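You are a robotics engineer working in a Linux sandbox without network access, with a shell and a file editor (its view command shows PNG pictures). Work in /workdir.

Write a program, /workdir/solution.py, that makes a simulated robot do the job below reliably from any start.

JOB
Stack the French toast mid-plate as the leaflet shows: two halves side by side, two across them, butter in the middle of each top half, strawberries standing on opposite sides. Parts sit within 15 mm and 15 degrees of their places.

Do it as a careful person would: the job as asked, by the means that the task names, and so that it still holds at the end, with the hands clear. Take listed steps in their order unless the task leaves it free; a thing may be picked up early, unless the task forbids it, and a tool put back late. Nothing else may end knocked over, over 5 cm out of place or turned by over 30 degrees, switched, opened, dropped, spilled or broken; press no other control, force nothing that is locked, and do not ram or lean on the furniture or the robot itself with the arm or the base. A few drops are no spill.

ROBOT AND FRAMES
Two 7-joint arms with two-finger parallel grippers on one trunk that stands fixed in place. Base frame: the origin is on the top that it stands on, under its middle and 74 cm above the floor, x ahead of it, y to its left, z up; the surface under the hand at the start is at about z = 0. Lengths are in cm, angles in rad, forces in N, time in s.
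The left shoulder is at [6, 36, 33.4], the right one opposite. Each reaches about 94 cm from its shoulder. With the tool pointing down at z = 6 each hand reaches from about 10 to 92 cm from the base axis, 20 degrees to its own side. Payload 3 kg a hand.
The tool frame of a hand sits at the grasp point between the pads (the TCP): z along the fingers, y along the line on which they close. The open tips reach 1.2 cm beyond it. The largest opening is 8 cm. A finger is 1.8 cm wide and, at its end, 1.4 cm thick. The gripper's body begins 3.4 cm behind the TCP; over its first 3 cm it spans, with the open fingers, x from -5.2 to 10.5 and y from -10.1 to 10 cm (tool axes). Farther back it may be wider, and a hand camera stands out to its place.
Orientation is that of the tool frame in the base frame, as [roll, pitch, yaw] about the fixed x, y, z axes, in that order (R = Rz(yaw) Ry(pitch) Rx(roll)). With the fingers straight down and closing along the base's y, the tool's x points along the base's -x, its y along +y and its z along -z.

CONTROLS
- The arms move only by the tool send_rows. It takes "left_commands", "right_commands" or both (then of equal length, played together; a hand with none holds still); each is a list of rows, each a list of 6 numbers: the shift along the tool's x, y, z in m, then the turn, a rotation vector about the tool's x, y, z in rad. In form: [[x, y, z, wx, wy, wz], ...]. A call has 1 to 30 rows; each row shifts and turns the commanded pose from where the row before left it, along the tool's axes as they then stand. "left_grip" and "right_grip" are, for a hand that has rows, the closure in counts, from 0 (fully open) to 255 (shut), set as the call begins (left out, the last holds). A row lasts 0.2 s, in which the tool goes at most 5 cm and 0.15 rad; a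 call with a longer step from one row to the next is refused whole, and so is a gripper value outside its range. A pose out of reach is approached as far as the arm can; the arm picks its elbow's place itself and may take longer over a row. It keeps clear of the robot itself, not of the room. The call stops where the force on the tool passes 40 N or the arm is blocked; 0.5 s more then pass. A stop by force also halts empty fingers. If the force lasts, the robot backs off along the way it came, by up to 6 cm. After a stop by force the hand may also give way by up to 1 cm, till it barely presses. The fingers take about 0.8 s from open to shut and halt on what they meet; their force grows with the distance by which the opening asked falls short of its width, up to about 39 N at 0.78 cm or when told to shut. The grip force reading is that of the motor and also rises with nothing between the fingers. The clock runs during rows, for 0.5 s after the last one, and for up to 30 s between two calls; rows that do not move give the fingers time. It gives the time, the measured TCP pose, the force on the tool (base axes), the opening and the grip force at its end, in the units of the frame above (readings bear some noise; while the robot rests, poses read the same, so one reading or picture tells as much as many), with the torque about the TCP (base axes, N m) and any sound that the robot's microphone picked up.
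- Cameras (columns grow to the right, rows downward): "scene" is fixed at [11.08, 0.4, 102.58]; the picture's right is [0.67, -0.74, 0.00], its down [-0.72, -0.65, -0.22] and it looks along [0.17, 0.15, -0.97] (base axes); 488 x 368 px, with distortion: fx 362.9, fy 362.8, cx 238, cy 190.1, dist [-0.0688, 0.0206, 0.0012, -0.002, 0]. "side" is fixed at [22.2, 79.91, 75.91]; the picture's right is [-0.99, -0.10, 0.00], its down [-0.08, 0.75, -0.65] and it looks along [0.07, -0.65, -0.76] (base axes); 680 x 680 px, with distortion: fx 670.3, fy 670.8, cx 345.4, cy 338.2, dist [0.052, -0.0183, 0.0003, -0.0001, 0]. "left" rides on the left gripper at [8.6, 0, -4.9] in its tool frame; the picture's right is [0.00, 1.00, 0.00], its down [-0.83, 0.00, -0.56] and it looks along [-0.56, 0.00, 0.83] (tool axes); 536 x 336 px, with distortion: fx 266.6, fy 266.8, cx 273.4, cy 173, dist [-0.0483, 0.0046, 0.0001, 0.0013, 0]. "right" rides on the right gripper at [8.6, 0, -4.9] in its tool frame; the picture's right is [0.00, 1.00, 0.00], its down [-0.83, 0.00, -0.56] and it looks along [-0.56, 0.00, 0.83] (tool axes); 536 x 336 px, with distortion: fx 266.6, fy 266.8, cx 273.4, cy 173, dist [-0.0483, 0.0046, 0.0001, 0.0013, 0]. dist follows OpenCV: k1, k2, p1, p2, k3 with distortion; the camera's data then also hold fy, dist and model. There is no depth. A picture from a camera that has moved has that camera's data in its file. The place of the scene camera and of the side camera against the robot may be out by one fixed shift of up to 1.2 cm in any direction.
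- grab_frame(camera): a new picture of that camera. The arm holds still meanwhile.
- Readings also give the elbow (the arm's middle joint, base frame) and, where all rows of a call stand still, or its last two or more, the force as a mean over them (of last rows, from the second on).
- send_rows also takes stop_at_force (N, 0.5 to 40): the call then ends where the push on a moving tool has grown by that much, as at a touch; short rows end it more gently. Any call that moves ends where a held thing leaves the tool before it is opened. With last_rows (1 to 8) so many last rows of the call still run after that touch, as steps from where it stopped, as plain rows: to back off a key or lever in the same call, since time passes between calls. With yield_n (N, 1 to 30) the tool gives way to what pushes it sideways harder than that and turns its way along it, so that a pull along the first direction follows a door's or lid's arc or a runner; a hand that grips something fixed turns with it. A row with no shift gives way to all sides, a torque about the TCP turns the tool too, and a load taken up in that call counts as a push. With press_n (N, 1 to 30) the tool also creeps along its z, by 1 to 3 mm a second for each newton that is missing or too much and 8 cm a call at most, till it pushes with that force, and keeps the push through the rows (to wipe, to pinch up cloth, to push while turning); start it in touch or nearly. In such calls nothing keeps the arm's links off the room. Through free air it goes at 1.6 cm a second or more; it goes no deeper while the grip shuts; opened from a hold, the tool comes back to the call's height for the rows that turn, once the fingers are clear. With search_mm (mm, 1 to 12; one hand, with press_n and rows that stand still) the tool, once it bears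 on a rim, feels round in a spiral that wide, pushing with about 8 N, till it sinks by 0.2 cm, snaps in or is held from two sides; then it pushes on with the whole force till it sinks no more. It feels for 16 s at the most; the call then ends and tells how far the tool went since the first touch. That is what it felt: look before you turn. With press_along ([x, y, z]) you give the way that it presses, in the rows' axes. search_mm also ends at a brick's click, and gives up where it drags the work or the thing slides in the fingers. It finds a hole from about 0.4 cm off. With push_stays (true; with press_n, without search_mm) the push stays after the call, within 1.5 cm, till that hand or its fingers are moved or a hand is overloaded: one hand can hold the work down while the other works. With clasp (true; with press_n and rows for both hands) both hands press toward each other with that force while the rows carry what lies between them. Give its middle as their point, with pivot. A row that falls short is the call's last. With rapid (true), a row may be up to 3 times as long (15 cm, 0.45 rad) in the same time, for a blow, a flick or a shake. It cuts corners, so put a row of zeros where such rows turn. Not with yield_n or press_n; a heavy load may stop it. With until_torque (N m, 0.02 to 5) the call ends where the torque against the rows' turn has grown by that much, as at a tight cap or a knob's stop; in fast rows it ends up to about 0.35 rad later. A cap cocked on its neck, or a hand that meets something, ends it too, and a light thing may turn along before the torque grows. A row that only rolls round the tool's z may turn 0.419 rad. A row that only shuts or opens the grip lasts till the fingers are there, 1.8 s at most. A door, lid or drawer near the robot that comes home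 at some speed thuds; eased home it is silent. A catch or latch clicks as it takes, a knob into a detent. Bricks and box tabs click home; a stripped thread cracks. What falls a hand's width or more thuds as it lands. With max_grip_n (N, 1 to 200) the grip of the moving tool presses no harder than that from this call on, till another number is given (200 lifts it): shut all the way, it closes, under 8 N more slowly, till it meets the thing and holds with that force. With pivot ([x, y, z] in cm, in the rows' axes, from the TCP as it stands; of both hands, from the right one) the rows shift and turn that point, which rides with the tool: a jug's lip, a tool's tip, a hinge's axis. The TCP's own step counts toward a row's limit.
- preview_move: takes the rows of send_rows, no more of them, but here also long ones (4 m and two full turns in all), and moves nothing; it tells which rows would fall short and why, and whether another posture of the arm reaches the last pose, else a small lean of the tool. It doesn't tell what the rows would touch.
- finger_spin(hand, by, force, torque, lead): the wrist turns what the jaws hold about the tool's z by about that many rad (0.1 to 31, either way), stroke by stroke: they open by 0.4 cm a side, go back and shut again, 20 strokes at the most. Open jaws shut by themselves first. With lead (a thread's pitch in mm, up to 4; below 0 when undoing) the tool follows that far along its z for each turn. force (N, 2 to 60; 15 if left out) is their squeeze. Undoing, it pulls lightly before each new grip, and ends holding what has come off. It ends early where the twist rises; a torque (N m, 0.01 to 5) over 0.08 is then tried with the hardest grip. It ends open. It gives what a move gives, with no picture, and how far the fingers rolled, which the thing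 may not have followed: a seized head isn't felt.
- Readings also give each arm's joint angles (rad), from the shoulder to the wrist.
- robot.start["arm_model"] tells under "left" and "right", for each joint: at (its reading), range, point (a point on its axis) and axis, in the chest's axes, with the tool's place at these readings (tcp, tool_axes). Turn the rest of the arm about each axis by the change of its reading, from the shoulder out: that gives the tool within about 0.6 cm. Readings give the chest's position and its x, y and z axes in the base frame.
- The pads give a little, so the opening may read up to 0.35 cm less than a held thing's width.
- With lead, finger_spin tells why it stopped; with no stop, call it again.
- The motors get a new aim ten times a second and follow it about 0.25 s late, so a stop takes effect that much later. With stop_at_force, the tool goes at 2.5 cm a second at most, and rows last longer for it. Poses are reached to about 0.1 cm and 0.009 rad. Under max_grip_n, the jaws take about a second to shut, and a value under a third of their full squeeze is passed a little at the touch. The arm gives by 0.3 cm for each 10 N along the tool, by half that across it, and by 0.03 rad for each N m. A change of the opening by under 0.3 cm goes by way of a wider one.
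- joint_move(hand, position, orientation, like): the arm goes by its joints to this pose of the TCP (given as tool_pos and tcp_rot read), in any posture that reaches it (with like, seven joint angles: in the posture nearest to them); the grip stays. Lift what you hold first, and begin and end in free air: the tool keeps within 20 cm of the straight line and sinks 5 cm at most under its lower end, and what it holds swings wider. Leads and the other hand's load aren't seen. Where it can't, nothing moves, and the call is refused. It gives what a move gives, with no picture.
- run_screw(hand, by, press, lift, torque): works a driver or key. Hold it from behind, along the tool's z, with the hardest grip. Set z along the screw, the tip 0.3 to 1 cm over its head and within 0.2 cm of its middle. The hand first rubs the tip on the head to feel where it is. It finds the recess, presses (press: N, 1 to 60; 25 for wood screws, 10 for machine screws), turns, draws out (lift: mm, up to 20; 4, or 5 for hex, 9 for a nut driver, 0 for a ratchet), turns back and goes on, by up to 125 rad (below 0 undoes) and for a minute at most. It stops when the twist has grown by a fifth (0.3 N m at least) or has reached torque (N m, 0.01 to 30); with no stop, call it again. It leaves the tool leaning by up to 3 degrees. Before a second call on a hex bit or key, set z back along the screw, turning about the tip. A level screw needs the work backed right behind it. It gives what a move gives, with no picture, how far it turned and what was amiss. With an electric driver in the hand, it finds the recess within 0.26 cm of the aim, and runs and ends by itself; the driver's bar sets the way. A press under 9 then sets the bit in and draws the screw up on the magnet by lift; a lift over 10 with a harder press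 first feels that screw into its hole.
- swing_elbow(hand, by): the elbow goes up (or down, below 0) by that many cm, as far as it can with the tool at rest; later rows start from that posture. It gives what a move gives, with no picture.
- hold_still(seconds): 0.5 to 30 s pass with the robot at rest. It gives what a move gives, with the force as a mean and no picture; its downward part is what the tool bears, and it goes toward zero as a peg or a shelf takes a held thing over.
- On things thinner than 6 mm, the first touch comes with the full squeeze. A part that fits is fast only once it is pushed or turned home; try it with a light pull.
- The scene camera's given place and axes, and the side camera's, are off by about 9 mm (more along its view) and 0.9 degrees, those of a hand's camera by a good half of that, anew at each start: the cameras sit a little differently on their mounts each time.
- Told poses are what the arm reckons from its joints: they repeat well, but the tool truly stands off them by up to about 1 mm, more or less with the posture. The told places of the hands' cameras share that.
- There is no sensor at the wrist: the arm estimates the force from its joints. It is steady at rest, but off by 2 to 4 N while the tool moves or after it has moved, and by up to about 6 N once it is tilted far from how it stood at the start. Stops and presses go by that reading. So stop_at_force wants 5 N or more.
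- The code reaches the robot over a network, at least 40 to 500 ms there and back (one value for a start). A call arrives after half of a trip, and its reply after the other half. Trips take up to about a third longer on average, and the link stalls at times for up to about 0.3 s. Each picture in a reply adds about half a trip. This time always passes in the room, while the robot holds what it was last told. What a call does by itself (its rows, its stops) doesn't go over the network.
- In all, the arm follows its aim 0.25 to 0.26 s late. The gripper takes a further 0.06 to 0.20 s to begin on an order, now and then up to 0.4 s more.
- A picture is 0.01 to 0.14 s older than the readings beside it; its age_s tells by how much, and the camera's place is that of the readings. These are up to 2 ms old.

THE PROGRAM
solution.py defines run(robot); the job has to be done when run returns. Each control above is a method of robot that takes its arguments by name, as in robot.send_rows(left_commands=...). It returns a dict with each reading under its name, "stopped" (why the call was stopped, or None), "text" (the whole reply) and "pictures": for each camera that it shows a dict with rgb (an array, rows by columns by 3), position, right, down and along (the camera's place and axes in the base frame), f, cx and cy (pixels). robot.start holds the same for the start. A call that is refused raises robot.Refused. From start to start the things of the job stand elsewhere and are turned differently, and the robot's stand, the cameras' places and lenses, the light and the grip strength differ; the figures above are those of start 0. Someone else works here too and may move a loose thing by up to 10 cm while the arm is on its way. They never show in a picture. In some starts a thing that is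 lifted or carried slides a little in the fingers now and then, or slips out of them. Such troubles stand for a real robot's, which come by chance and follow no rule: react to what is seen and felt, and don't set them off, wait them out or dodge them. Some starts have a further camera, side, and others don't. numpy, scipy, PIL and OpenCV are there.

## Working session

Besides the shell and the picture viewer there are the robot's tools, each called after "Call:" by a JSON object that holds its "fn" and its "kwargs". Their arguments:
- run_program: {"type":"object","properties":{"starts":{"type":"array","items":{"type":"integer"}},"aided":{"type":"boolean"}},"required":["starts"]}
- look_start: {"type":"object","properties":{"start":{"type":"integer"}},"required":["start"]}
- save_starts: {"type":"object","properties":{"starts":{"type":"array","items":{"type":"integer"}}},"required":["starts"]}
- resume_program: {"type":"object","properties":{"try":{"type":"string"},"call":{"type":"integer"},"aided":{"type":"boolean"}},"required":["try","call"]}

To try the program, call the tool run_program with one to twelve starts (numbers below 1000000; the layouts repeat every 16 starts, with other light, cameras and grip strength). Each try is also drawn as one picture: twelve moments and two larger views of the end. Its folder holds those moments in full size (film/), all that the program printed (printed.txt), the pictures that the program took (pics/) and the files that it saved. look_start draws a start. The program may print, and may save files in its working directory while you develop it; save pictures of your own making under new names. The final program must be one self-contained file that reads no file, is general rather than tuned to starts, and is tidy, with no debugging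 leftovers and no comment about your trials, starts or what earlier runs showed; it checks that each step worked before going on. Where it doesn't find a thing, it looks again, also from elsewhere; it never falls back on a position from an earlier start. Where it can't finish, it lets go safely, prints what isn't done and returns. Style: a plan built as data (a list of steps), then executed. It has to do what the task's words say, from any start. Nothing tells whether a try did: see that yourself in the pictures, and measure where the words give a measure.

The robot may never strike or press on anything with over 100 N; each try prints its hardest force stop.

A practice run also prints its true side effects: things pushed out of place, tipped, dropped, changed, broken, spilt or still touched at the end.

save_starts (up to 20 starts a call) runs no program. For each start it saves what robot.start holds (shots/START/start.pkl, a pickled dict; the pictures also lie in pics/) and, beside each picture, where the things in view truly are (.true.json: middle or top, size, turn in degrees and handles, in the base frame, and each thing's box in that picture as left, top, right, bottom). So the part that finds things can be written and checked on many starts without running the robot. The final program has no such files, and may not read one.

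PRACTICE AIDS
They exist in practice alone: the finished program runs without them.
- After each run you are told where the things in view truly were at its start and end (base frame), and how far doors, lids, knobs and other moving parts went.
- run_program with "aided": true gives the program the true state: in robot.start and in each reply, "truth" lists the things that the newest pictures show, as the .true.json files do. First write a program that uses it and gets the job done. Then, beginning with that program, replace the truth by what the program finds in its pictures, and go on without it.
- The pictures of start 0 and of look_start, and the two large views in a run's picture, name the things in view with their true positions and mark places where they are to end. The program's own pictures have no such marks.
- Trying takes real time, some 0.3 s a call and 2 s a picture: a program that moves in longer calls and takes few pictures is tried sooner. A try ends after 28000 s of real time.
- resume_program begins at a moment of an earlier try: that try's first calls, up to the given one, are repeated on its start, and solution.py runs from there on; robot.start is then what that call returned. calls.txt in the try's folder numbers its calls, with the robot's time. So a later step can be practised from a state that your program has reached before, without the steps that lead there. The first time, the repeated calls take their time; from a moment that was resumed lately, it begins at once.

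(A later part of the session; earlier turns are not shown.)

View /workdir/t.png

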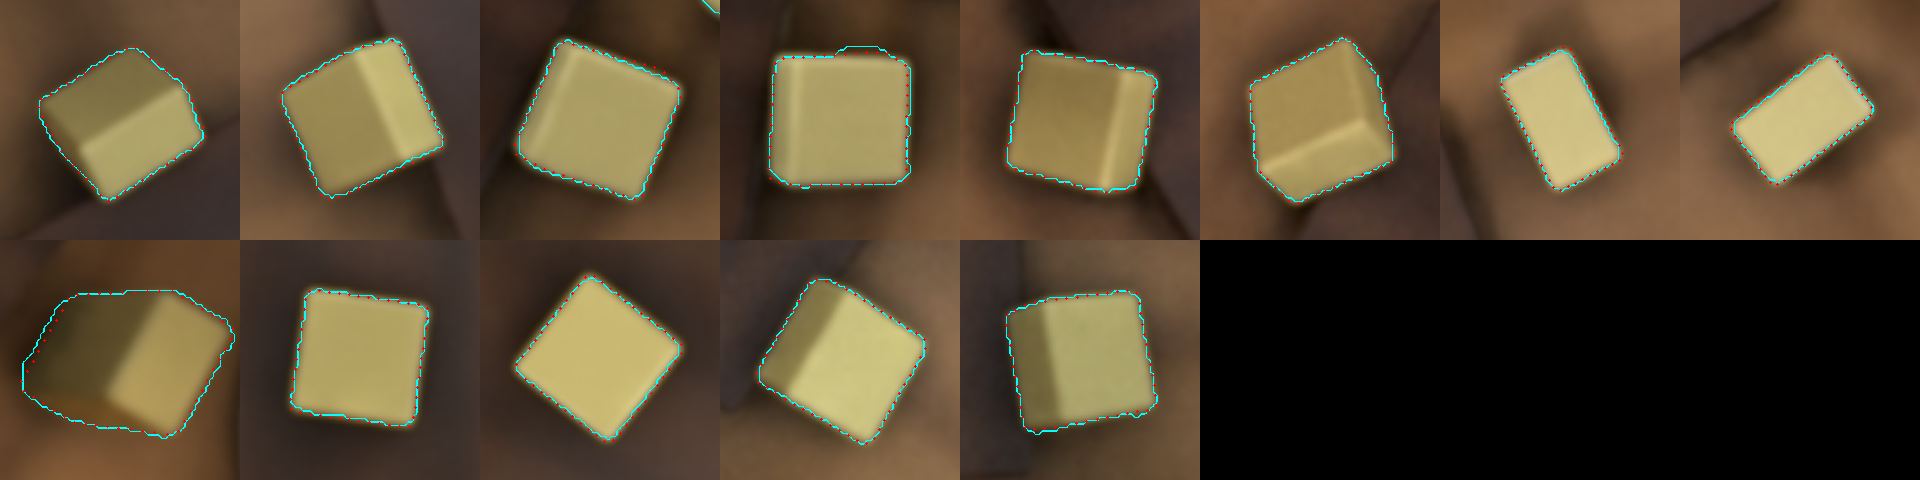

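```bash
cd /workdir; cat /tmp/bash_jobs.1000/fc457450ce34/stdout | tail -30; ls -la dev src; wc -l src/*
```

```text
1 11 [0, 0, 0, 0, 0, 0, 0, 0, 41, 0, 0]
13 11 [0, 0, 0, 0, 0, 0, 0, 30, 0, 0, 108]
3 11 [0, 0, 0, 0, 0, 0, 0, 33, 0, 108, 0]
4 11 [0, 0, 0, 0, 0, 0, 0, 0, 0, 0, 108]
6 11 [0, 0, 0, 0, 0, 0, 0, 0, 90, 0, 0]
9 11 [0, 0, 0, 0, 0, 0, 0, 0, 90, 0, 0]
0 11 [0, 0, 0, 0, 0, 0, 0, 0, 0, 0, 108]
2 11 [0, 0, 0, 0, 0, 0, 0, 0, 0, 0, 0]
5 11 [0, 0, 0, 0, 0, 0, 0, 0, 0, 0, 0]
7 11 [0, 0, 0, 0, 0, 0, 0, 0, 0, 0, 108]
8 11 [0, 0, 0, 0, 0, 0, 0, 0, 0, 108, 0]
10 11 [0, 0, 0, 0, 0, 0, 0, 0, 0, 0, 0]
11 11 [0, 0, 0, 0, 0, 0, 0, 0, 0, 0, 0]
12 11 [0, 0, 0, 0, 0, 0, 0, 0, 0, 0, 108]
14 11 [0, 0, 0, 0, 0, 0, 0, 0, 0, 0, 0]
15 11 [0, 0, 0, 0, 0, 0, 0, 0, 37, 0, 0]
dev:
total 848
drwxr-xr-x 3 agent agent   4096 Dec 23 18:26 .
drwxr-xr-x 8 agent agent   4096 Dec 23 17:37 ..
drwxr-xr-x 2 agent agent   4096 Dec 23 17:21 __pycache__
-rw-r--r-- 1 agent agent   2266 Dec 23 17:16 base.py
-rw-r--r-- 1 agent agent   3007 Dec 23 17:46 collect.py
-rw-r--r-- 1 agent agent    315 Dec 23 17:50 data.py
-rw-r--r-- 1 agent agent    636 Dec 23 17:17 geo.py
-rw-r--r-- 1 agent agent   3270 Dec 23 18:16 lib.py
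-rw-r--r-- 1 agent agent    694 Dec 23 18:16 mk_scenes.py
-rw-r--r-- 1 agent agent    769 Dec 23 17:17 mont.py
-rw-r--r-- 1 agent agent 783034 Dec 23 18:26 scenes.pkl
-rw-r--r-- 1 agent agent   1676 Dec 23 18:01 t_berry.py
-rw-r--r-- 1 agent agent    767 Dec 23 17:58 t_bias.py
-rw-r--r-- 1 agent agent   2543 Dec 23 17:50 t_col.py
-rw-r--r-- 1 agent agent   1577 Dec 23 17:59 t_col2.py
-rw-r--r-- 1 agent agent    588 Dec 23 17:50 t_feat.py
-rw-r--r-- 1 agent agent   1143 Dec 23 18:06 t_fit.py
-rw-r--r-- 1 agent agent    932 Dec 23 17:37 t_ik.py
-rw-r--r-- 1 agent agent    278 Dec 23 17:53 t_mask.py
-rw-r--r-- 1 agent agent    712 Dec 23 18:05 t_one.py
-rw-r--r-- 1 agent agent    675 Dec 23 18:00 t_rim.py

src:
total 68
drwxr-xr-x 2 agent agent  4096 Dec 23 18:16 .
drwxr-xr-x 8 agent agent  4096 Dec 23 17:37 ..
-rw-r--r-- 1 agent agent  3508 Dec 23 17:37 p1_basics.py
-rw-r--r-- 1 agent agent  7903 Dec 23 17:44 p2_arm.py
-rw-r--r-- 1 agent agent  6417 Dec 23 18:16 p3_things.py
-rw-r--r-- 1 agent agent 18740 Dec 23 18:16 p4_vision.py
-rw-r--r-- 1 agent agent 13549 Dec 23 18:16 p5_plan.py
-rw-r--r-- 1 agent agent  3635 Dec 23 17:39 p6_motion.py
  105 src/p1_basics.py
  142 src/p2_arm.py
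  142 src/p3_things.py
  352 src/p4_vision.py
  272 src/p5_plan.py
   88 src/p6_motion.py
 1101 total
```

```bash
cd /workdir; cat src/p1_basics.py src/p2_arm.py src/p3_things.py
```

```text
"""Stack French toast on the plate as the leaflet shows.

Lengths are in cm and poses in the robot's base frame. The hand cameras find the things, a small planner chooses
hand, grasp and path for each move, and each part is looked at again once it has been set down.
"""
from dataclasses import dataclass, field, replace

import cv2
import numpy as np
from scipy import ndimage, optimize
from scipy.spatial.transform import Rotation

HANDS = ("left", "right")
X, Y, UP = np.eye(3)


# ---------------------------------------------------------------- geometry

def unit(v):
    return v / np.maximum(np.linalg.norm(v, axis=-1, keepdims=True), 1e-9)


def dot(a, b):
    return (a * b).sum(-1)


def apply(R, v):
    return (R @ v[..., None])[..., 0]


def inverse(R):
    return np.swapaxes(R, -1, -2)


def spin(axis, angle):
    """Rotation matrices about one unit axis by any array of angles (rad)."""
    k = np.cross(np.eye(3), axis)
    angle = np.asarray(angle, float)[..., None, None]
    return np.eye(3) + np.sin(angle) * k + (1 - np.cos(angle)) * (k @ k)


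def turn(axis, degrees):
    return spin(axis, np.radians(degrees))


def from_vector(v):
    return Rotation.from_rotvec(np.array(v, float)).as_matrix()


def to_vector(R):
    return Rotation.from_matrix(R).as_rotvec()


def turn_size(R):
    return np.arccos(np.clip((np.trace(R, axis1=-2, axis2=-1) - 1) / 2, -1, 1))


def between(a, b):
    """The shortest rotation that takes direction a to direction b."""
    axis = np.cross(a, b)
    return spin(unit(axis) if np.linalg.norm(axis) > 1e-8 else X, np.arctan2(np.linalg.norm(axis), a @ b))


def tool_turn(yaw, lean=0.0):
    """Fingers down, turned by yaw and leant about the closing line (above 0 lifts the camera), in degrees."""
    return turn(UP, yaw) @ np.diag([-1.0, 1.0, -1.0]) @ turn(Y, lean)


def lattice(*axes):
    return np.stack(np.meshgrid(*axes, indexing="ij"), -1).reshape(-1, len(axes)).astype(float)


def rings(profile, count):
    """Points of a body of revolution from its (radius, height) pairs."""
    angles = np.linspace(0, 2 * np.pi, count, endpoint=False)
    return np.array([(r * np.cos(a), r * np.sin(a), z) for r, z in profile for a in angles])


def rounded_box(size, radius):
    directions = unit(lattice([0, 1], [0, 1], [0, 1])[1:])
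    corner = np.array(size) / 2 - radius + radius * directions
    return (lattice([-1, 1], [-1, 1], [-1, 1])[:, None] * corner).reshape(-1, 3)


def box_distance(points, centre, R, half):
    d = np.abs((points - centre) @ R) - half
    return np.linalg.norm(np.maximum(d, 0), axis=-1) + np.minimum(d.max(-1), 0)


def column_distance(points, centre, radius, low, high):
    out = np.hypot(points[..., 0] - centre[0], points[..., 1] - centre[1]) - radius
    over = np.maximum(points[..., 2] - high, low - points[..., 2])
    return np.hypot(np.maximum(out, 0), np.maximum(over, 0)) + np.minimum(np.maximum(out, over), 0)


def dish_distance(points, centre, profile):
    """Signed distance to the upper surface of a round dish with this (radius, height) profile."""
    rz = np.stack([np.hypot(points[..., 0] - centre[0], points[..., 1] - centre[1]), points[..., 2]], -1)
    nearest = np.inf
    for a, b in zip(profile, profile[1:]):
        share = np.clip((rz - a) @ (b - a) / ((b - a) @ (b - a)), 0, 1)
        nearest = np.minimum(nearest, np.linalg.norm(rz - a - share[..., None] * (b - a), axis=-1))
    return np.where(rz[..., 1] < np.interp(rz[..., 0], *profile.T, right=-np.inf), -nearest, nearest)


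# ---------------------------------------------------------------- the robot's shape and kinematics

CAMERA_AT = np.array([8.6, 0.0, -4.9])
CAMERA_ALONG = unit(np.array([-0.56, 0.0, 0.83]))
TIP = 1.2
FINGER_HALF_WIDTH = 0.9
WIDEST = 8.0
FINGER = np.vstack([lattice([-0.9, 0, 0.9], [0, 0.7, 1.4], [TIP]), lattice([-0.9, 0, 0.9], [0, 1.45], [0.4, -0.5]),
                    lattice([-1.0, 0, 1.0], [1.9], [-1.4]), lattice([-1.2, 0, 1.2], [2.3], [-2.4])])
HAND_BODY = np.vstack([
    lattice([-1.7, 0, 1.7], np.linspace(-9.6, 9.6, 13), [-3.4]),
    lattice([-2.3, 2.3], np.linspace(-10.1, 10.1, 11), [-4.8]),
    lattice([-2.6, 2.6], np.linspace(-10.1, 10.1, 7), [-7.5, -10.0]),
    lattice([-5.2, -4.1, -3.0], [-1.7, 0, 1.7], [-4.5]), lattice([-5.2], [-1.7, 1.7], [-6.5, -8.5]),
    *(lattice([x], [-1.3, 0, 1.3], [z]) for x, z in ((5.0, -6.3), (7.1, -5.3), (8.75, -4.2), (10.5, -6.4)))])
LINK_RADII = np.array([5.5, 6.5, 6.0, 7.0, 5.5, 5.5, 7.5, 7.0, 7.5])
# Postures with a stretched or far-swung elbow or a flipped wrist are left out.
PLAIN_JOINTS = np.array([[-2.6, -2, -1.7, 0.6, -2.0, -1, -4], [2.6, 2, 1.7, 4, 2.0, 4, 4]])
JOINT_MARGIN = np.array([0.1, 0.15, 0.15, 0.03, 0.12, 0.08, 0.12])
JOINT_COMFORT = np.array([0.5, 0.6, 0.5, 0.15, 0.5, 0.4, 0.5])
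NO_WAY = 100.0


def finger_points(gap):
    """Points of both fingers in the tool frame, for any array of openings."""
    one = FINGER + np.asarray(gap, float)[..., None, None] / 2 * Y
    return np.concatenate([one, one * [1, -1, 1]], -2)


def hand_points(p, R, gap):
    fingers = finger_points(np.broadcast_to(gap, len(p)))
    local = np.concatenate([fingers, np.broadcast_to(HAND_BODY, (len(p), *HAND_BODY.shape))], 1)
    return p[:, None] + local @ inverse(R)


def angle_about(axis, u, v):
    return np.arctan2(np.cross(u, v) @ axis, dot(u, v) - (u @ axis) * (v @ axis))


def two_turns(a, b, u, v):
    """Both pairs of angles about the axes a and b that take u to v, on a new first axis; NaN where there is none."""
    ab, av, bu = a @ b, v @ a, u @ b
    along_a, along_b = (ab * bu - av) / (ab * ab - 1), (ab * av - bu) / (ab * ab - 1)
    rest = (dot(u, u) - along_a ** 2 - along_b ** 2 - 2 * along_a * along_b * ab) / (1 - ab * ab)
    across = np.sqrt(np.where(rest >= 0, rest, np.nan))
    middle = along_a[..., None] * a + along_b[..., None] * b + np.stack([across, -across])[..., None] * np.cross(a, b)
    return angle_about(a, middle, v), angle_about(b, u, middle)


class Arm:
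    """Kinematics of one arm from the robot's own model; all methods work on arrays of poses or postures."""

    def __init__(self, start, hand):
        model = start["arm_model"][hand]
        chest, axes = np.array(start["chest position"]), np.array(start["chest axes"])
        self.at = np.array(model["at"])
        self.low, self.high = np.clip(np.array(model["range"]).T, *PLAIN_JOINTS)
        self.points = chest + np.array(model["point"]) @ axes
        self.axes = unit(np.array(model["axis"]) @ axes)
        self.tcp = chest + np.array(model["tcp"]) @ axes
        self.tool = Rotation.from_matrix((np.array(model["tool_axes"]) @ axes).T).as_matrix()
        self.base = self.points[0, :2]

    def frames(self, q):
        """Tool position and orientation, and a point and the axis of each joint."""
        R, t = np.tile(np.eye(3), (len(q), 1, 1)), np.zeros((len(q), 3))
        points, axes = [], []
        for point, axis, angle in zip(self.points, self.axes, (q - self.at).T):
            points.append(R @ point + t)
            axes.append(R @ axis)
            R = R @ spin(axis, angle)
            t = points[-1] - R @ point
        return R @ self.tcp + t, R @ self.tool, np.stack(points, 1), np.stack(axes, 1)

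    def link_balls(self, q):
        """Centres of balls of LINK_RADII that cover the arm from the hand to the elbow."""
        p, R, points, axes = self.frames(q)
        back, elbow, wrist = -R[:, :, 2], points[:, 3], points[:, 4]
        return np.stack([p + 13 * back, p + 18 * back, p + 25 * back, wrist, wrist + 6 * axes[:, 5],
                         wrist - 6 * axes[:, 5], 0.7 * wrist + 0.3 * elbow, 0.4 * wrist + 0.6 * elbow, elbow], 1)

    def strain(self, q):
        """Cost of postures: it grows near the joints' ends and with a swung elbow, and leaps beyond the ends."""
        margin = np.minimum(q - self.low, self.high - q)
        cost = (np.maximum(1 - margin / JOINT_COMFORT, 0) ** 2).sum(-1) + 0.6 * q[..., 2] ** 2 + 0.08 * q[..., 4] ** 2
        return np.nan_to_num(cost + NO_WAY * (margin < JOINT_MARGIN).any(-1), nan=np.inf)

    def postures(self, p, R):
        """The easiest posture for each tool pose and its cost, from a coarse and a fine sweep of the last joint."""
        q, _ = self.solve(p, R, np.linspace(self.low[6] + 0.15, self.high[6] - 0.15, 30))
        return self.solve(p, R, q[:, 6:] + np.linspace(-0.12, 0.12, 9))

    def solve(self, p, R, last_joint):
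        """Closed-form inverse kinematics: the easiest posture among those with the given values of the last joint."""
        a, shoulder, elbow, wrist = self.axes, self.points[0], self.points[3], self.points[4]
        last = last_joint - self.at[6]
        whole = (R @ self.tool.T)[:, None]
        six = whole @ spin(a[6], -last)
        reach = p[:, None] + whole @ (self.points[6] - self.tcp) + six @ (wrist - self.points[6]) - shoulder
        fore, upper = wrist - elbow, shoulder - elbow
        cosine = (fore @ fore + upper @ upper - dot(reach, reach)) / (2 * np.linalg.norm(fore) * np.linalg.norm(upper))
        folded = angle_about(a[3], fore, upper)
        fourth = folded - np.sign(folded) * np.arccos(np.where(np.abs(cosine) <= 1, cosine, np.nan))
        fifth, sixth = two_turns(a[4], a[5], -apply(inverse(six), reach), spin(a[3], -fourth) @ upper - fore)
        three = six @ spin(a[5], -sixth) @ spin(a[4], -fifth) @ spin(a[3], -fourth)
        first, second = two_turns(a[0], a[1], a[2], three @ a[2])
        third = angle_about(a[2], a[1], spin(a[1], -second) @ spin(a[0], -first) @ three @ a[1])
        q = self.at + np.stack(np.broadcast_arrays(first, second, third, fourth, fifth, sixth, last), -1)
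        middle = (self.low + self.high) / 2
        q = (q - middle + np.pi) % (2 * np.pi) - np.pi + middle
        cost = self.strain(q) + np.maximum(12 - reach[..., 2] - shoulder[2], 0) ** 2
        q, cost = np.moveaxis(q, 2, 0).reshape(len(p), -1, 7), np.moveaxis(cost, 2, 0).reshape(len(p), -1)
        best = np.arange(len(p)), cost.argmin(1)
        return np.nan_to_num(q[best]), cost[best]

    def follow(self, q, ps, Rs):
        """Postures along a row of close tool poses, moving the joints as little as will do; None where one ends."""
        q, postures = np.array([q], float), []
        for p, R in zip(ps, Rs):
            for _ in range(2):
                at, facing, points, axes = (item[0] for item in self.frames(q))
                error = np.concatenate([(p - at) / 30, to_vector(R @ facing.T)])
                jacobian = np.hstack([np.cross(axes, at - points) / 30, axes]).T
                q = q + jacobian.T @ np.linalg.solve(jacobian @ jacobian.T + 1e-4 * np.eye(6), error)
            if np.linalg.norm(error) > 0.03 or self.strain(q)[0] >= NO_WAY:
                return None
            postures.append(q[0])
        return np.array(postures)


def densify(poses, step=2.5, angle=0.12):
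    """Poses along straight lines through the given ones, no further apart than step and angle; without the first."""
    ps, Rs = [], []
    for (p, R), (p_next, R_next) in zip(poses, poses[1:]):
        swing = to_vector(R.T @ R_next)
        count = int(np.ceil(max(np.linalg.norm(p_next - p) / step, np.linalg.norm(swing) / angle, 1e-3)))
        share = np.arange(1, count + 1)[:, None] / count
        ps.append(p + share * (p_next - p))
        Rs.append(R @ from_vector(share * swing))
    return np.concatenate(ps), np.concatenate(Rs)


# ---------------------------------------------------------------- the things and the room they take

WORK_AREA = np.array([(7.0, -72.0), (49.0, 68.0)])
LEAFLET_FOOT = 52.0
CLOTH_HEIGHT = 3.0


@dataclass(frozen=True, eq=False)
class Kind:
    name: str
    count: int
    size: np.ndarray
    shape: np.ndarray           # points about its middle whose hull is the thing
    symmetry: float             # degrees about its upright axis after which it looks the same; 0 if it is round
    tilts: tuple = (0,)         # degrees of tilt at which it rests on a level floor
    props: tuple = ()           # and about which when propped on an edge
    profile: np.ndarray = None  # (radius, height) of the upper side of a dish


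def block(name, count, size, corner, *turns):
    return Kind(name, count, np.array(size), rounded_box(size, corner), *turns)


def dish(name, profile):
    radius, height = np.max(profile, 0)
    shape = rings([(radius, height / 2 - 0.3), (0.7 * radius, -height / 2)], 72)
    return Kind(name, 1, np.array([2 * radius, 2 * radius, height]), shape, 0, profile=np.array(profile))


PLATE = dish("plate", [(0, 0.5), (9.8, 0.5), (11.6, 2.1), (12.79, 2.1), (12.8, 0)])
PAN = dish("pan", [(0, 0.5), (11.6, 0.5), (14.0, 4.3), (15.19, 4.3), (15.2, 0)])
BOARD = block("board", 1, (14.0, 18.0, 1.2), 0.05, 180)
TOAST = block("toast half", 4, (9.9, 4.9, 2.2), 0.45, 180)
BUTTER = block("butter", 2, (2.6, 2.6, 1.6), 0.15, 90, (0, 90), (35,))
BERRY_PROFILE = [(1.1, -1.8), (1.42, -1.5), (1.58, -1.1), (1.59, -0.6), (1.48, 0), (1.05, 1.05), (0.7, 1.5), (0.35, 1.8)]
BERRY = Kind("strawberry", 2, np.array([3.2, 3.2, 3.6]), rings(BERRY_PROFILE, 20), 0, (0, 108))
GROUND = (PLATE, PAN, BOARD)
PARTS = (TOAST, BUTTER, BERRY)


@dataclass(eq=False)
class Thing:
    kind: Kind
    p: np.ndarray
    R: np.ndarray
    doubt: float = 0.0                         # how ill it matches its views
    views: list = field(default_factory=list)  # those that show it as it lies now

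    @property
    def tilt(self):
        return np.degrees(np.arccos(np.clip(self.R[2, 2], -1, 1)))

    @property
    def yaw(self):
        return np.degrees(np.arctan2(self.R[1, 0], self.R[0, 0]))

    @property
    def upright(self):
        return self.tilt < 8 or self.kind is not BERRY and self.tilt > 172

    @property
    def bottom(self):
        return self.points()[:, 2].min()

    def at_rest(self):
        """The nearest orientation in which it would lie on a level floor."""
        axis = self.R[:, 2]
        if self.kind is BERRY:
            tilt = np.radians(min(self.kind.tilts, key=lambda tilt: abs(tilt - self.tilt)))
            return between(axis, np.sin(tilt) * unit(axis * [1, 1, 0] + 1e-6 * X) + np.cos(tilt) * UP) @ self.R
        axis = max(self.R.T if 90 in self.kind.tilts else [axis], key=lambda v: abs(v[2]))
        return between(axis * np.sign(axis[2]), UP) @ self.R

    def points(self):
        return self.p + self.kind.shape @ self.R.T

    def distance(self, points):
        if self.kind.profile is not None:
            return dish_distance(points, self.p, self.kind.profile)
        if self.kind is not BERRY:
            return box_distance(points, self.p, self.R, self.kind.size / 2)
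        ends = [np.linalg.norm(points - self.p - z * self.R[:, 2], axis=-1) - r for z, r in ((-0.65, 1.65), (0.6, 1.25))]
        return np.minimum(*ends)


@dataclass
class Scene:
    """What is known of the table."""
    bases: list
    things: list = field(default_factory=list)
    clutter: np.ndarray = field(default_factory=lambda: np.full((1, 1), 99.0))  # distance to cloths and such, by cm

    def all(self, *kinds):
        return [thing for thing in self.things if thing.kind in kinds]

    def without(self, thing):
        return replace(self, things=[other for other in self.things if other is not thing])

    def has_room(self, thing):
        """Whether a thing could be there without being deep inside another."""
        return all(other.distance(thing.p + 0.6 * thing.kind.shape @ thing.R.T).min() > -0.3 for other in self.things)

    def props(self, part):
        """Whether something reaches up under a part, so that it could lie aslant."""
        inner = part.p + (lattice(*[np.linspace(-0.5, 0.5, 7)] * 3) * part.kind.size) @ part.R.T
        raised = inner[inner[:, 2] > part.bottom + 0.5]
        return any(other.distance(raised).min() < 0.25 and other.distance(raised - 0.5 * UP).min() < -0.1
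                   for other in self.things)

    def floors(self, p, reach=1.2):
        """Heights of what could bear a part over this point, from the lowest up."""
        heights = [0.0]
        for thing in self.all(*GROUND, TOAST):
            if thing.kind.profile is not None:
                heights[0] = max(heights[0], np.interp(np.linalg.norm((p - thing.p)[:2]), *thing.kind.profile.T))
            elif thing.distance(np.append(p[:2], thing.p[2])) < reach:
                heights.append(thing.p[2] + thing.kind.size[2] / 2)
        return sorted(heights)

    def clutter_distance(self, points):
        cell = np.clip(np.round(points[..., :2] - WORK_AREA[0]).astype(int), 0, np.array(self.clutter.shape) - 1)
        return self.clutter[cell[..., 0], cell[..., 1]]

    def clearances(self, points):
        """Signed distances of points to the table, the robot's stand, the leaflet, cloths and each thing, in rows."""
        x, z = points[..., 0], points[..., 2]
        stand = [box_distance(points, np.array([-1.0, 0, 5]), np.eye(3), np.array([7.0, 3, 5])),
                 column_distance(points, (0, 0), 5.0, -1, 6), column_distance(points, (-1, 0), 3.0, -1, 150)]
        for base in self.bases:
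            stand += [column_distance(points, base, 6.3, -1, 40), column_distance(points, base, 12.0, 26, 41),
                      column_distance(points, base - [2.5, 0], 10.0, -1, 2.5)]
        cloths = np.maximum(np.maximum(self.clutter_distance(points), z - CLOTH_HEIGHT), 0) + 0.45
        rows = [z, np.min(stand, 0) - 1.0, 0.85 * (LEAFLET_FOOT + 0.5 * np.minimum(z, 26) - x), cloths]
        return np.array(rows + [thing.distance(points) for thing in self.things])

    def link_clearance(self, arm, q):
        """Least room between the arm's links and the things, for each posture; the robot itself minds its stand."""
        rows = self.clearances(arm.link_balls(q)) - LINK_RADII
        rows[1] += 3.0
        return rows.min((0, 2))
```

```bash
cd /workdir; cat src/p4_vision.py
```

```text
# ---------------------------------------------------------------- seeing

PLATE_TINT = np.array([-0.17, -0.10])
FINGER_SHADOW = np.vstack([FINGER, lattice([-1.5, 1.5], [0.0, 3.5], [-3.5])])
OUTLINE_POINTS = 48
SIGHT_STEPS = np.array([0.5, 1.0, 1.7, 2.6, 3.8, 5.5])[:, None, None]


@dataclass
class Camera:
    """How a hand camera differs from its data: shift and turn on its mount (own axes), and colour cast."""
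    mount: np.ndarray = field(default_factory=lambda: np.zeros(6))
    tint: np.ndarray = field(default_factory=lambda: np.zeros(2))


def disc(radius):
    return cv2.getStructuringElement(cv2.MORPH_ELLIPSE, (2 * radius + 1, 2 * radius + 1))


class View:
    """One picture of a hand camera, without its lens distortion."""

    def __init__(self, picture, camera, pose, gap):
        self.focal, self.centre = np.array([picture["f"], picture["fy"]]), np.array([picture["cx"], picture["cy"]])
        matrix = np.vstack([np.column_stack([np.diag(self.focal), self.centre]), UP])
        self.shape = picture["rgb"].shape[:2]
        lens = cv2.initUndistortRectifyMap(matrix, np.array(picture["dist"], float), None, matrix, self.shape[::-1],
                                           cv2.CV_32FC1)
        rgb = cv2.remap(np.asarray(picture["rgb"], np.float32), *lens, cv2.INTER_LINEAR, borderMode=cv2.BORDER_REPLICATE)
        self.log = np.log(cv2.GaussianBlur(rgb, (0, 0), 0.8) + 6)
        self.told = np.array(picture["position"]), np.array([picture[axis] for axis in ("right", "down", "along")]).T
        self.fingers = [pose[0] + ((FINGER_SHADOW + gap / 2 * Y) * [1, side, 1]) @ pose[1].T for side in (1, -1)]
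        self.tint, self.edge_maps = camera.tint, {}
        self.set_camera(camera)

    def set_camera(self, camera):
        self.p, self.R = mounted(*self.told, camera.mount)
        if self.tint is not camera.tint:
            self.tint, self.edge_maps = camera.tint, {}
        self.blocked = self.cover(self.fingers, 5)

    def project(self, points):
        local = (points - self.p) @ self.R
        return local[..., :2] / np.maximum(local[..., 2:], 0.5) * self.focal + self.centre, local[..., 2]

    def rays(self, pixels):
        return np.insert((pixels - self.centre) / self.focal, 2, 1, axis=-1) @ self.R.T

    def at_height(self, pixel, z):
        ray = self.rays(pixel)
        return self.p + ray * (z - self.p[2]) / min(ray[2], -0.05)

    def cover(self, hulls, margin):
        """The pixels that these convex bodies take up."""
        mask = np.zeros(self.shape, np.uint8)
        for points in hulls:
            cv2.fillConvexPoly(mask, cv2.convexHull(np.round(self.project(points)[0]).astype(np.int32)), 1)
        return cv2.dilate(mask, disc(margin))

    def sample(self, image, pixels, outside):
        return ndimage.map_coordinates(image, np.moveaxis(pixels, -1, 0)[::-1], order=1, cval=outside, output=float)

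    def shows(self, points):
        pixels, depth = self.project(points)
        return (self.sample(self.blocked, pixels, 1) < 0.5) & (depth > 2)

    def chroma(self):
        """Logarithms of red over green and of green over blue."""
        return np.moveaxis(self.log[..., :2] - self.log[..., 1:] - self.tint, -1, 0)

    def wood(self):
        red, green = self.chroma()
        return (np.abs(green - 1.15 * red) < 0.12) & (red > 0.12) & (red < 0.45)

    def mask(self, kind):
        """The pixels of this kind's colour."""
        red, green = self.chroma()
        warm, yellow, shade = red + green, green - 1.2 * red, self.shade()
        if kind is PLATE:
            return (red < 0.03) & (warm < 0.05) & (green < 0.1) & (yellow > -0.02) & (shade > -0.7)
        if kind is PAN:
            return (shade < -0.55) & (warm < 0.6) | (yellow > 0.2) & (ndimage.minimum_filter(shade, 25) < -0.5)
        if kind is BOARD:
            return ndimage.median_filter(green - 1.15 * red + 0.1 * shade, 5) < -0.11
        berry = red - 0.5 * green > 0.46
        if kind is BERRY:
            return berry
        pale = (np.abs(red - 0.05) < 0.15) & (green < 0.58 + 0.3 * np.minimum(red - 0.1, 0))
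        unblurred = shade > ndimage.maximum_filter(shade, 3) - 0.3
        if kind is BUTTER:
            return widened(pale & (yellow > 0.17) & (shade > -0.4), (yellow > 0.16) & (red > -0.1), 0.35) & unblurred
        golden = (yellow > 0.2) & (green > 0.5) & ~pale
        sure = (golden | (warm > 1.1) & ~berry) & (ndimage.uniform_filter(1.0 * golden, 15) > 0.06)
        return widened(sure, (warm + 0.2 * shade > 0.52) & ~berry, 0.5) & unblurred

    def shade(self):
        """Logarithm of the brightness against that of the table."""
        level, wood = self.log.mean(-1), self.wood()
        return level - np.percentile(level[wood] if wood.mean() > 0.02 else level, 65)

    def edges(self, kind):
        """Signed distance in pixels to the edge of the patches of this kind's colour, below 0 inside them."""
        if kind not in self.edge_maps:
            mask = cv2.morphologyEx((self.mask(kind) & (self.blocked == 0)).astype(np.uint8), cv2.MORPH_CLOSE, disc(1))
            mask = cv2.morphologyEx(fill_holes(mask, 0.012 if kind in PARTS else 1), cv2.MORPH_OPEN, disc(2))
            inside, outside = (cv2.distanceTransform(m, cv2.DIST_L2, cv2.DIST_MASK_PRECISE) for m in (mask, 1 - mask))
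            self.edge_maps[kind] = np.clip(np.where(mask, 0.5 - inside, outside - 0.5), -400, 400)
        return self.edge_maps[kind]

    def outline(self, thing):
        """Evenly spread points where the lines of sight graze the thing, and the outward normals there."""
        points = thing.points()
        pixels = self.project(points)[0]
        ring = cv2.convexHull(pixels.astype(np.float32), returnPoints=False)[:, 0]
        a, b = points[ring], points[np.roll(ring, -1)]
        lengths = np.linalg.norm(pixels[np.roll(ring, -1)] - pixels[ring], axis=1) + 1e-9
        ends = np.cumsum(lengths)
        along = (np.arange(OUTLINE_POINTS) + 0.5) / OUTLINE_POINTS * ends[-1]
        side = np.searchsorted(ends, along)
        grazed = b[side] + ((ends[side] - along) / lengths[side])[:, None] * (a - b)[side]
        normals = unit(np.cross(a - self.p, b - self.p))[side]
        return grazed, normals * np.sign(dot(normals, grazed - thing.p))[:, None]

    def misses(self, kind, grazed):
        """How far each point of an outline lies outside the patch of its colour, and how far it well might."""
        pixels, depth = self.project(grazed)
        pixel = depth / self.focal[0]
        return self.sample(self.edges(kind), pixels, 0) * pixel, pixel + 0.015 * kind.size[1]


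def mounted(p, R, mount):
    return p + R @ mount[:3], R @ from_vector(mount[3:])


def widened(sure, maybe, share):
    """The sure pixels, and those patches of the others of which at least this share is sure."""
    count, labels = cv2.connectedComponents((sure | maybe).astype(np.uint8), connectivity=4)
    shares = np.bincount(labels[sure], minlength=count) / np.maximum(np.bincount(labels.ravel(), minlength=count), 1)
    return sure | (shares > share)[labels]


def fill_holes(mask, share):
    """Fills the holes of a mask that are smaller than this share of the picture."""
    _, labels, stats, _ = cv2.connectedComponentsWithStats(1 - mask, connectivity=4)
    small = stats[:, cv2.CC_STAT_AREA] < share * mask.size
    small[np.concatenate([labels[0], labels[-1], labels[:, 0], labels[:, -1]])] = False
    return mask | small[labels].astype(np.uint8)


def stiffness(shifts, degrees, axes=np.eye(3)):
    """How firmly a pose is known, from its spread along and about the given axes."""
    both = np.kron(np.eye(2), axes)
    return both @ np.diag(np.concatenate([shifts, np.radians(degrees)]) ** -2.0) @ both.T


RESTING = stiffness([30, 30, 0.1], [0.3, 0.3, 200])
LOOSE = stiffness([30, 30, 0.4], [60, 60, 200])
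UNMOVED = stiffness([0.3, 0.3, 0.2], [2, 2, 4])
UNSEEN, BELIEVED, UNUSUAL, UNLIKELY = 0.55, 0.5, 0.06, 0.18


class Matcher:
    """Finds the poses at which the outlines of things match the patches of their colour in some views."""

    def __init__(self, views, scene, kind):
        self.views, self.scene, self.kind = views, scene, kind
        self.twins = [view.cover([twin.points() for twin in scene.all(kind)], 2) for view in views]

    def evidence(self, thing, careful):
        """Misses of the outline's visible points in units of their play, their slopes by the pose, and the rest's count."""
        misses, slopes, unseen = [np.zeros(0)], [np.zeros((0, 6))], 0
        near = [other for other in self.scene.things if careful and other.distance(thing.points()).min() < 4]
        for view, twins in zip(self.views, self.twins):
            grazed, normals = view.outline(thing)
            seen = view.shows(grazed)
            if seen.mean() < 0.25:
                continue
            seen &= view.sample(twins, view.project(grazed)[0], 0) < 0.5
            for other in near:
                seen &= other.distance(grazed + SIGHT_STEPS * unit(view.p - grazed)).min(0) > 0
            miss, play = view.misses(thing.kind, grazed)
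            misses.append((miss / play)[seen])
            slopes.append((np.hstack([normals, np.cross(grazed - thing.p, normals)]) / play[:, None])[seen])
            unseen += (~seen).sum()
        return np.concatenate(misses), np.concatenate(slopes), unseen

    def fit(self, thing, firmness, softness, careful=False, anchor=None):
        """Moves a thing onto its patches, held to the anchor, or else to a floor at its tilt."""
        thing = replace(thing, views=self.views)
        for soft in softness:
            misses, slopes, _ = self.evidence(thing, careful)
            weights = 0.3 / (1 + (misses / soft) ** 2)
            strain = self.strain(thing, anchor)
            damping = np.diag([0.5, 0.5, 0.5, 4, 4, 4])
            step = -np.linalg.solve(slopes.T * weights @ slopes + firmness + damping,
                                    slopes.T * weights @ misses + firmness @ strain)
            thing.p, thing.R = thing.p + step[:3], from_vector(step[3:]) @ thing.R
        misses, _, unseen = self.evidence(thing, careful)
        strain = self.strain(thing, anchor)
        costs = np.minimum(np.abs(misses) / 2.5, 1).sum() + UNSEEN * (unseen + 1) + 0.3 * strain @ firmness @ strain
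        thing.doubt = costs / (len(misses) + unseen + 1)
        return thing

    def strain(self, thing, anchor):
        if anchor:
            return np.concatenate([thing.p - anchor.p, to_vector(thing.R @ anchor.R.T)])
        gaps = thing.bottom - np.array(self.scene.floors(thing.p) if thing.kind in PARTS else [0.0])
        return np.concatenate([UP * gaps[np.abs(gaps).argmin()], to_vector(thing.R @ thing.at_rest().T)])

    def denies(self, thing):
        """Whether the views show that a thing is not where it was."""
        misses, _, unseen = self.evidence(self.fit(thing, UNMOVED, (3, 2, 1), True, thing), True)
        return len(misses) > unseen and np.mean(np.abs(misses) > 2.5) > 0.4

    def best(self, guesses):
        """The best match from some rough poses: lying level as a rule, or else propped on something."""
        level = [guess for guess in guesses if turn_size(guess.R @ guess.at_rest().T) < 0.05]
        fits = [self.polish(level, RESTING)] if level else []
        if self.kind in PARTS:
            propped = self.polish([guess for guess in guesses if guess not in level] + fits, LOOSE)
            fits.append(replace(propped, doubt=propped.doubt + (UNUSUAL if self.scene.props(propped) else UNLIKELY)))
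        return min(fits, key=lambda thing: thing.doubt)

    def polish(self, guesses, firmness):
        rough = sorted((self.fit(guess, firmness, (12, 8, 5, 3, 2)) for guess in guesses), key=lambda thing: thing.doubt)
        fine = (self.fit(thing, firmness, (3, 2, 1.5, 1, 1, 1, 1), careful=True) for thing in rough[:3])
        return min(fine, key=lambda thing: thing.doubt)

    def guesses(self, p):
        """Rough poses of all likely turns about a point."""
        kind = self.kind
        turns = [turn(UP, yaw) for yaw in range(0, kind.symmetry or 1, 30)]
        turns += [turn(UP, yaw) @ turn(X, tilt) for tilt in kind.tilts[1:] + kind.props for yaw in range(0, 360, 45)]
        slack = (kind.size[0] - kind.size[1]) / 2
        return [Thing(kind, p + shift * R[:, 0], R) for R in turns for shift in ({-slack, 0, slack} if slack > 0 else [0])]

    def seeds(self):
        """Points at the middles of patches that are about as wide as this kind and that nothing known explains."""
        found = []
        for view in self.views:
            known = self.scene.all(*{self.kind, BUTTER} if self.kind is TOAST else [self.kind])
            spare = (view.edges(self.kind) < 0) & (view.cover([thing.points() for thing in known], 3) == 0)
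            depth = cv2.distanceTransform(np.pad(spare, 1).astype(np.uint8), cv2.DIST_L2, 5)[1:-1, 1:-1]
            while depth.max() > 3:
                row, column = np.unravel_index(depth.argmax(), depth.shape)
                pixel, radius = np.array([column, row]), depth[row, column]
                cv2.circle(depth, (int(column), int(row)), int(2.2 * radius) + 2, 0, -1)
                for p in self.landings(view, pixel):
                    width = 2 * radius * view.project(p)[1] / view.focal[0] / self.kind.size[:2].min()
                    if 0.4 < width < 1.7 and (WORK_AREA[0] < p[:2]).all() and (p[:2] < WORK_AREA[1]).all():
                        found.append((abs(width - 1.1), p))
        return [p for _, p in sorted(found, key=lambda item: item[0])]

    def landings(self, view, pixel):
        """Where a thing seen at this pixel may rest."""
        half = self.kind.size[2] / 2
        if self.kind in GROUND:
            return [view.at_height(pixel, half)]
        levels = {round(z, 1) for height in (1, 3.5, 6) for z in self.scene.floors(view.at_height(pixel, height))}
        places = [view.at_height(pixel, z + half) for z in levels]
        return [p for p in places if abs(self.scene.floors(p)[-1] + half - p[2]) < 1.3] or [view.at_height(pixel, half)]

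    def discover(self):
        """The best match among the patches that nothing known explains, or None."""
        tried, best = [], None
        for p in self.seeds():
            if len(tried) < 6 and all(np.linalg.norm(p - other) > 0.4 * self.kind.size[1] for other in tried):
                tried.append(p)
                thing = self.best(self.guesses(p))
                if thing.doubt < (best.doubt if best else BELIEVED) and self.scene.has_room(thing):
                    best = thing
                if best and best.doubt < 0.6 * BELIEVED:
                    break
        return best


def in_sight(thing, view):
    return view.shows(view.outline(thing)[0]).mean() > (0.8 if thing.kind in PARTS else 0.45)


def update(scene, views, focus=(), kinds=GROUND + PARTS):
    """Brings the scene up to date: refits things in focus or out of place, drops the gone and finds the missing."""
    for kind in kinds:
        for thing in scene.all(kind):
            showing = [view for view in views if in_sight(thing, view)]
            if showing and (thing in focus or Matcher(showing, scene.without(thing), kind).denies(thing)):
                refit(scene, thing, views)
        known = len(scene.all(kind))
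        while len(scene.all(kind)) < kind.count and (thing := Matcher(views, scene, kind).discover()):
            scene.things.append(thing)
        for thing in scene.all(kind)[known:] if kind.count > 1 else []:
            refit(scene, thing, views)


def refit(scene, thing, views):
    """Matches a known thing anew, together with its earlier views where they agree; drops it if it is not there."""
    rest = scene.without(thing)
    matcher = Matcher(views, rest, thing.kind)
    guesses = [replace(thing, R=thing.at_rest()), thing, *matcher.guesses(thing.p)]
    better = matcher.best(guesses)
    earlier = [view for view in thing.views if view not in views and in_sight(thing, view)]
    if earlier:
        joint = Matcher(views + earlier[:3], rest, thing.kind).best([better, *guesses])
        if matcher.fit(joint, UNMOVED, (1,), True, joint).doubt < better.doubt + 0.08:
            better = replace(joint, doubt=min(joint.doubt, better.doubt))
    if better.doubt >= BELIEVED and thing.kind in GROUND:
        better = matcher.discover() or thing
    if better.doubt < BELIEVED:
        vars(thing).update(vars(better))
    else:
        scene.things.remove(thing)


def map_clutter(scene, views):
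    """Notes where the views show something other than the bare table or a known thing."""
    low, high = WORK_AREA
    cells = lattice(np.arange(low[0], high[0]), np.arange(low[1], high[1]), [0])
    votes = np.zeros(len(cells))
    for view in views:
        pixels = view.project(cells)[0]
        open_to_view = view.shows(cells) & (view.sample(view.cover([t.points() for t in scene.things], 3), pixels, 1) == 0)
        votes += open_to_view * (1 - 2 * view.sample(1.0 * (view.wood() & (view.shade() > -1.0)), pixels, 0))
    cluttered = ndimage.binary_opening(votes.reshape((high - low).astype(int)) > 0.5, np.ones((2, 2)))
    scene.clutter = ndimage.distance_transform_edt(~cluttered) - 0.5


def calibrate(camera, views, plate):
    """Sets a camera's mount and colour cast so that its views agree on the plate, and moves the plate there."""
    inner = plate.p + lattice(np.arange(-7, 8), np.arange(-7, 8), [0])
    colours = [[view.sample(layer, view.project(inner)[0], 0)[view.shows(inner)] for layer in view.chroma()]
               for view in views]
    camera.tint = camera.tint + np.median(np.hstack(colours), 1) - PLATE_TINT
    spread = np.array([0.35] * 3 + [np.radians(0.4)] * 3 + [2.0, 2.0, 0.5])
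    state, origin = np.concatenate([camera.mount, np.zeros(3)]), plate.p
    for soft in (5, 3, 2, 1, 0.7, 0.5, 0.5):
        normal, pull = np.diag(spread ** -2.0), state / spread ** 2
        for view in views:
            view.set_camera(camera)
            grazed, normals = view.outline(plate)
            pixels, depth = view.project(grazed)
            per_cm = view.focal[0] / depth[:, None]
            miss = view.sample(view.edges(PLATE), pixels, 0) + state[8]
            slopes = np.hstack([-normals @ view.R * per_cm, -np.cross(grazed - view.p, normals) @ view.R * per_cm,
                                normals[:, :2] * per_cm, np.ones_like(per_cm)])
            weights = view.shows(grazed) / (1 + (miss / soft) ** 2)
            normal, pull = normal + slopes.T * weights @ slopes, pull + slopes.T * weights @ miss
        state = state - np.linalg.solve(normal, pull)
        camera.mount, plate.p = state[:6], origin + [*state[6:8], 0]
    for view in views:
        view.set_camera(camera)
```

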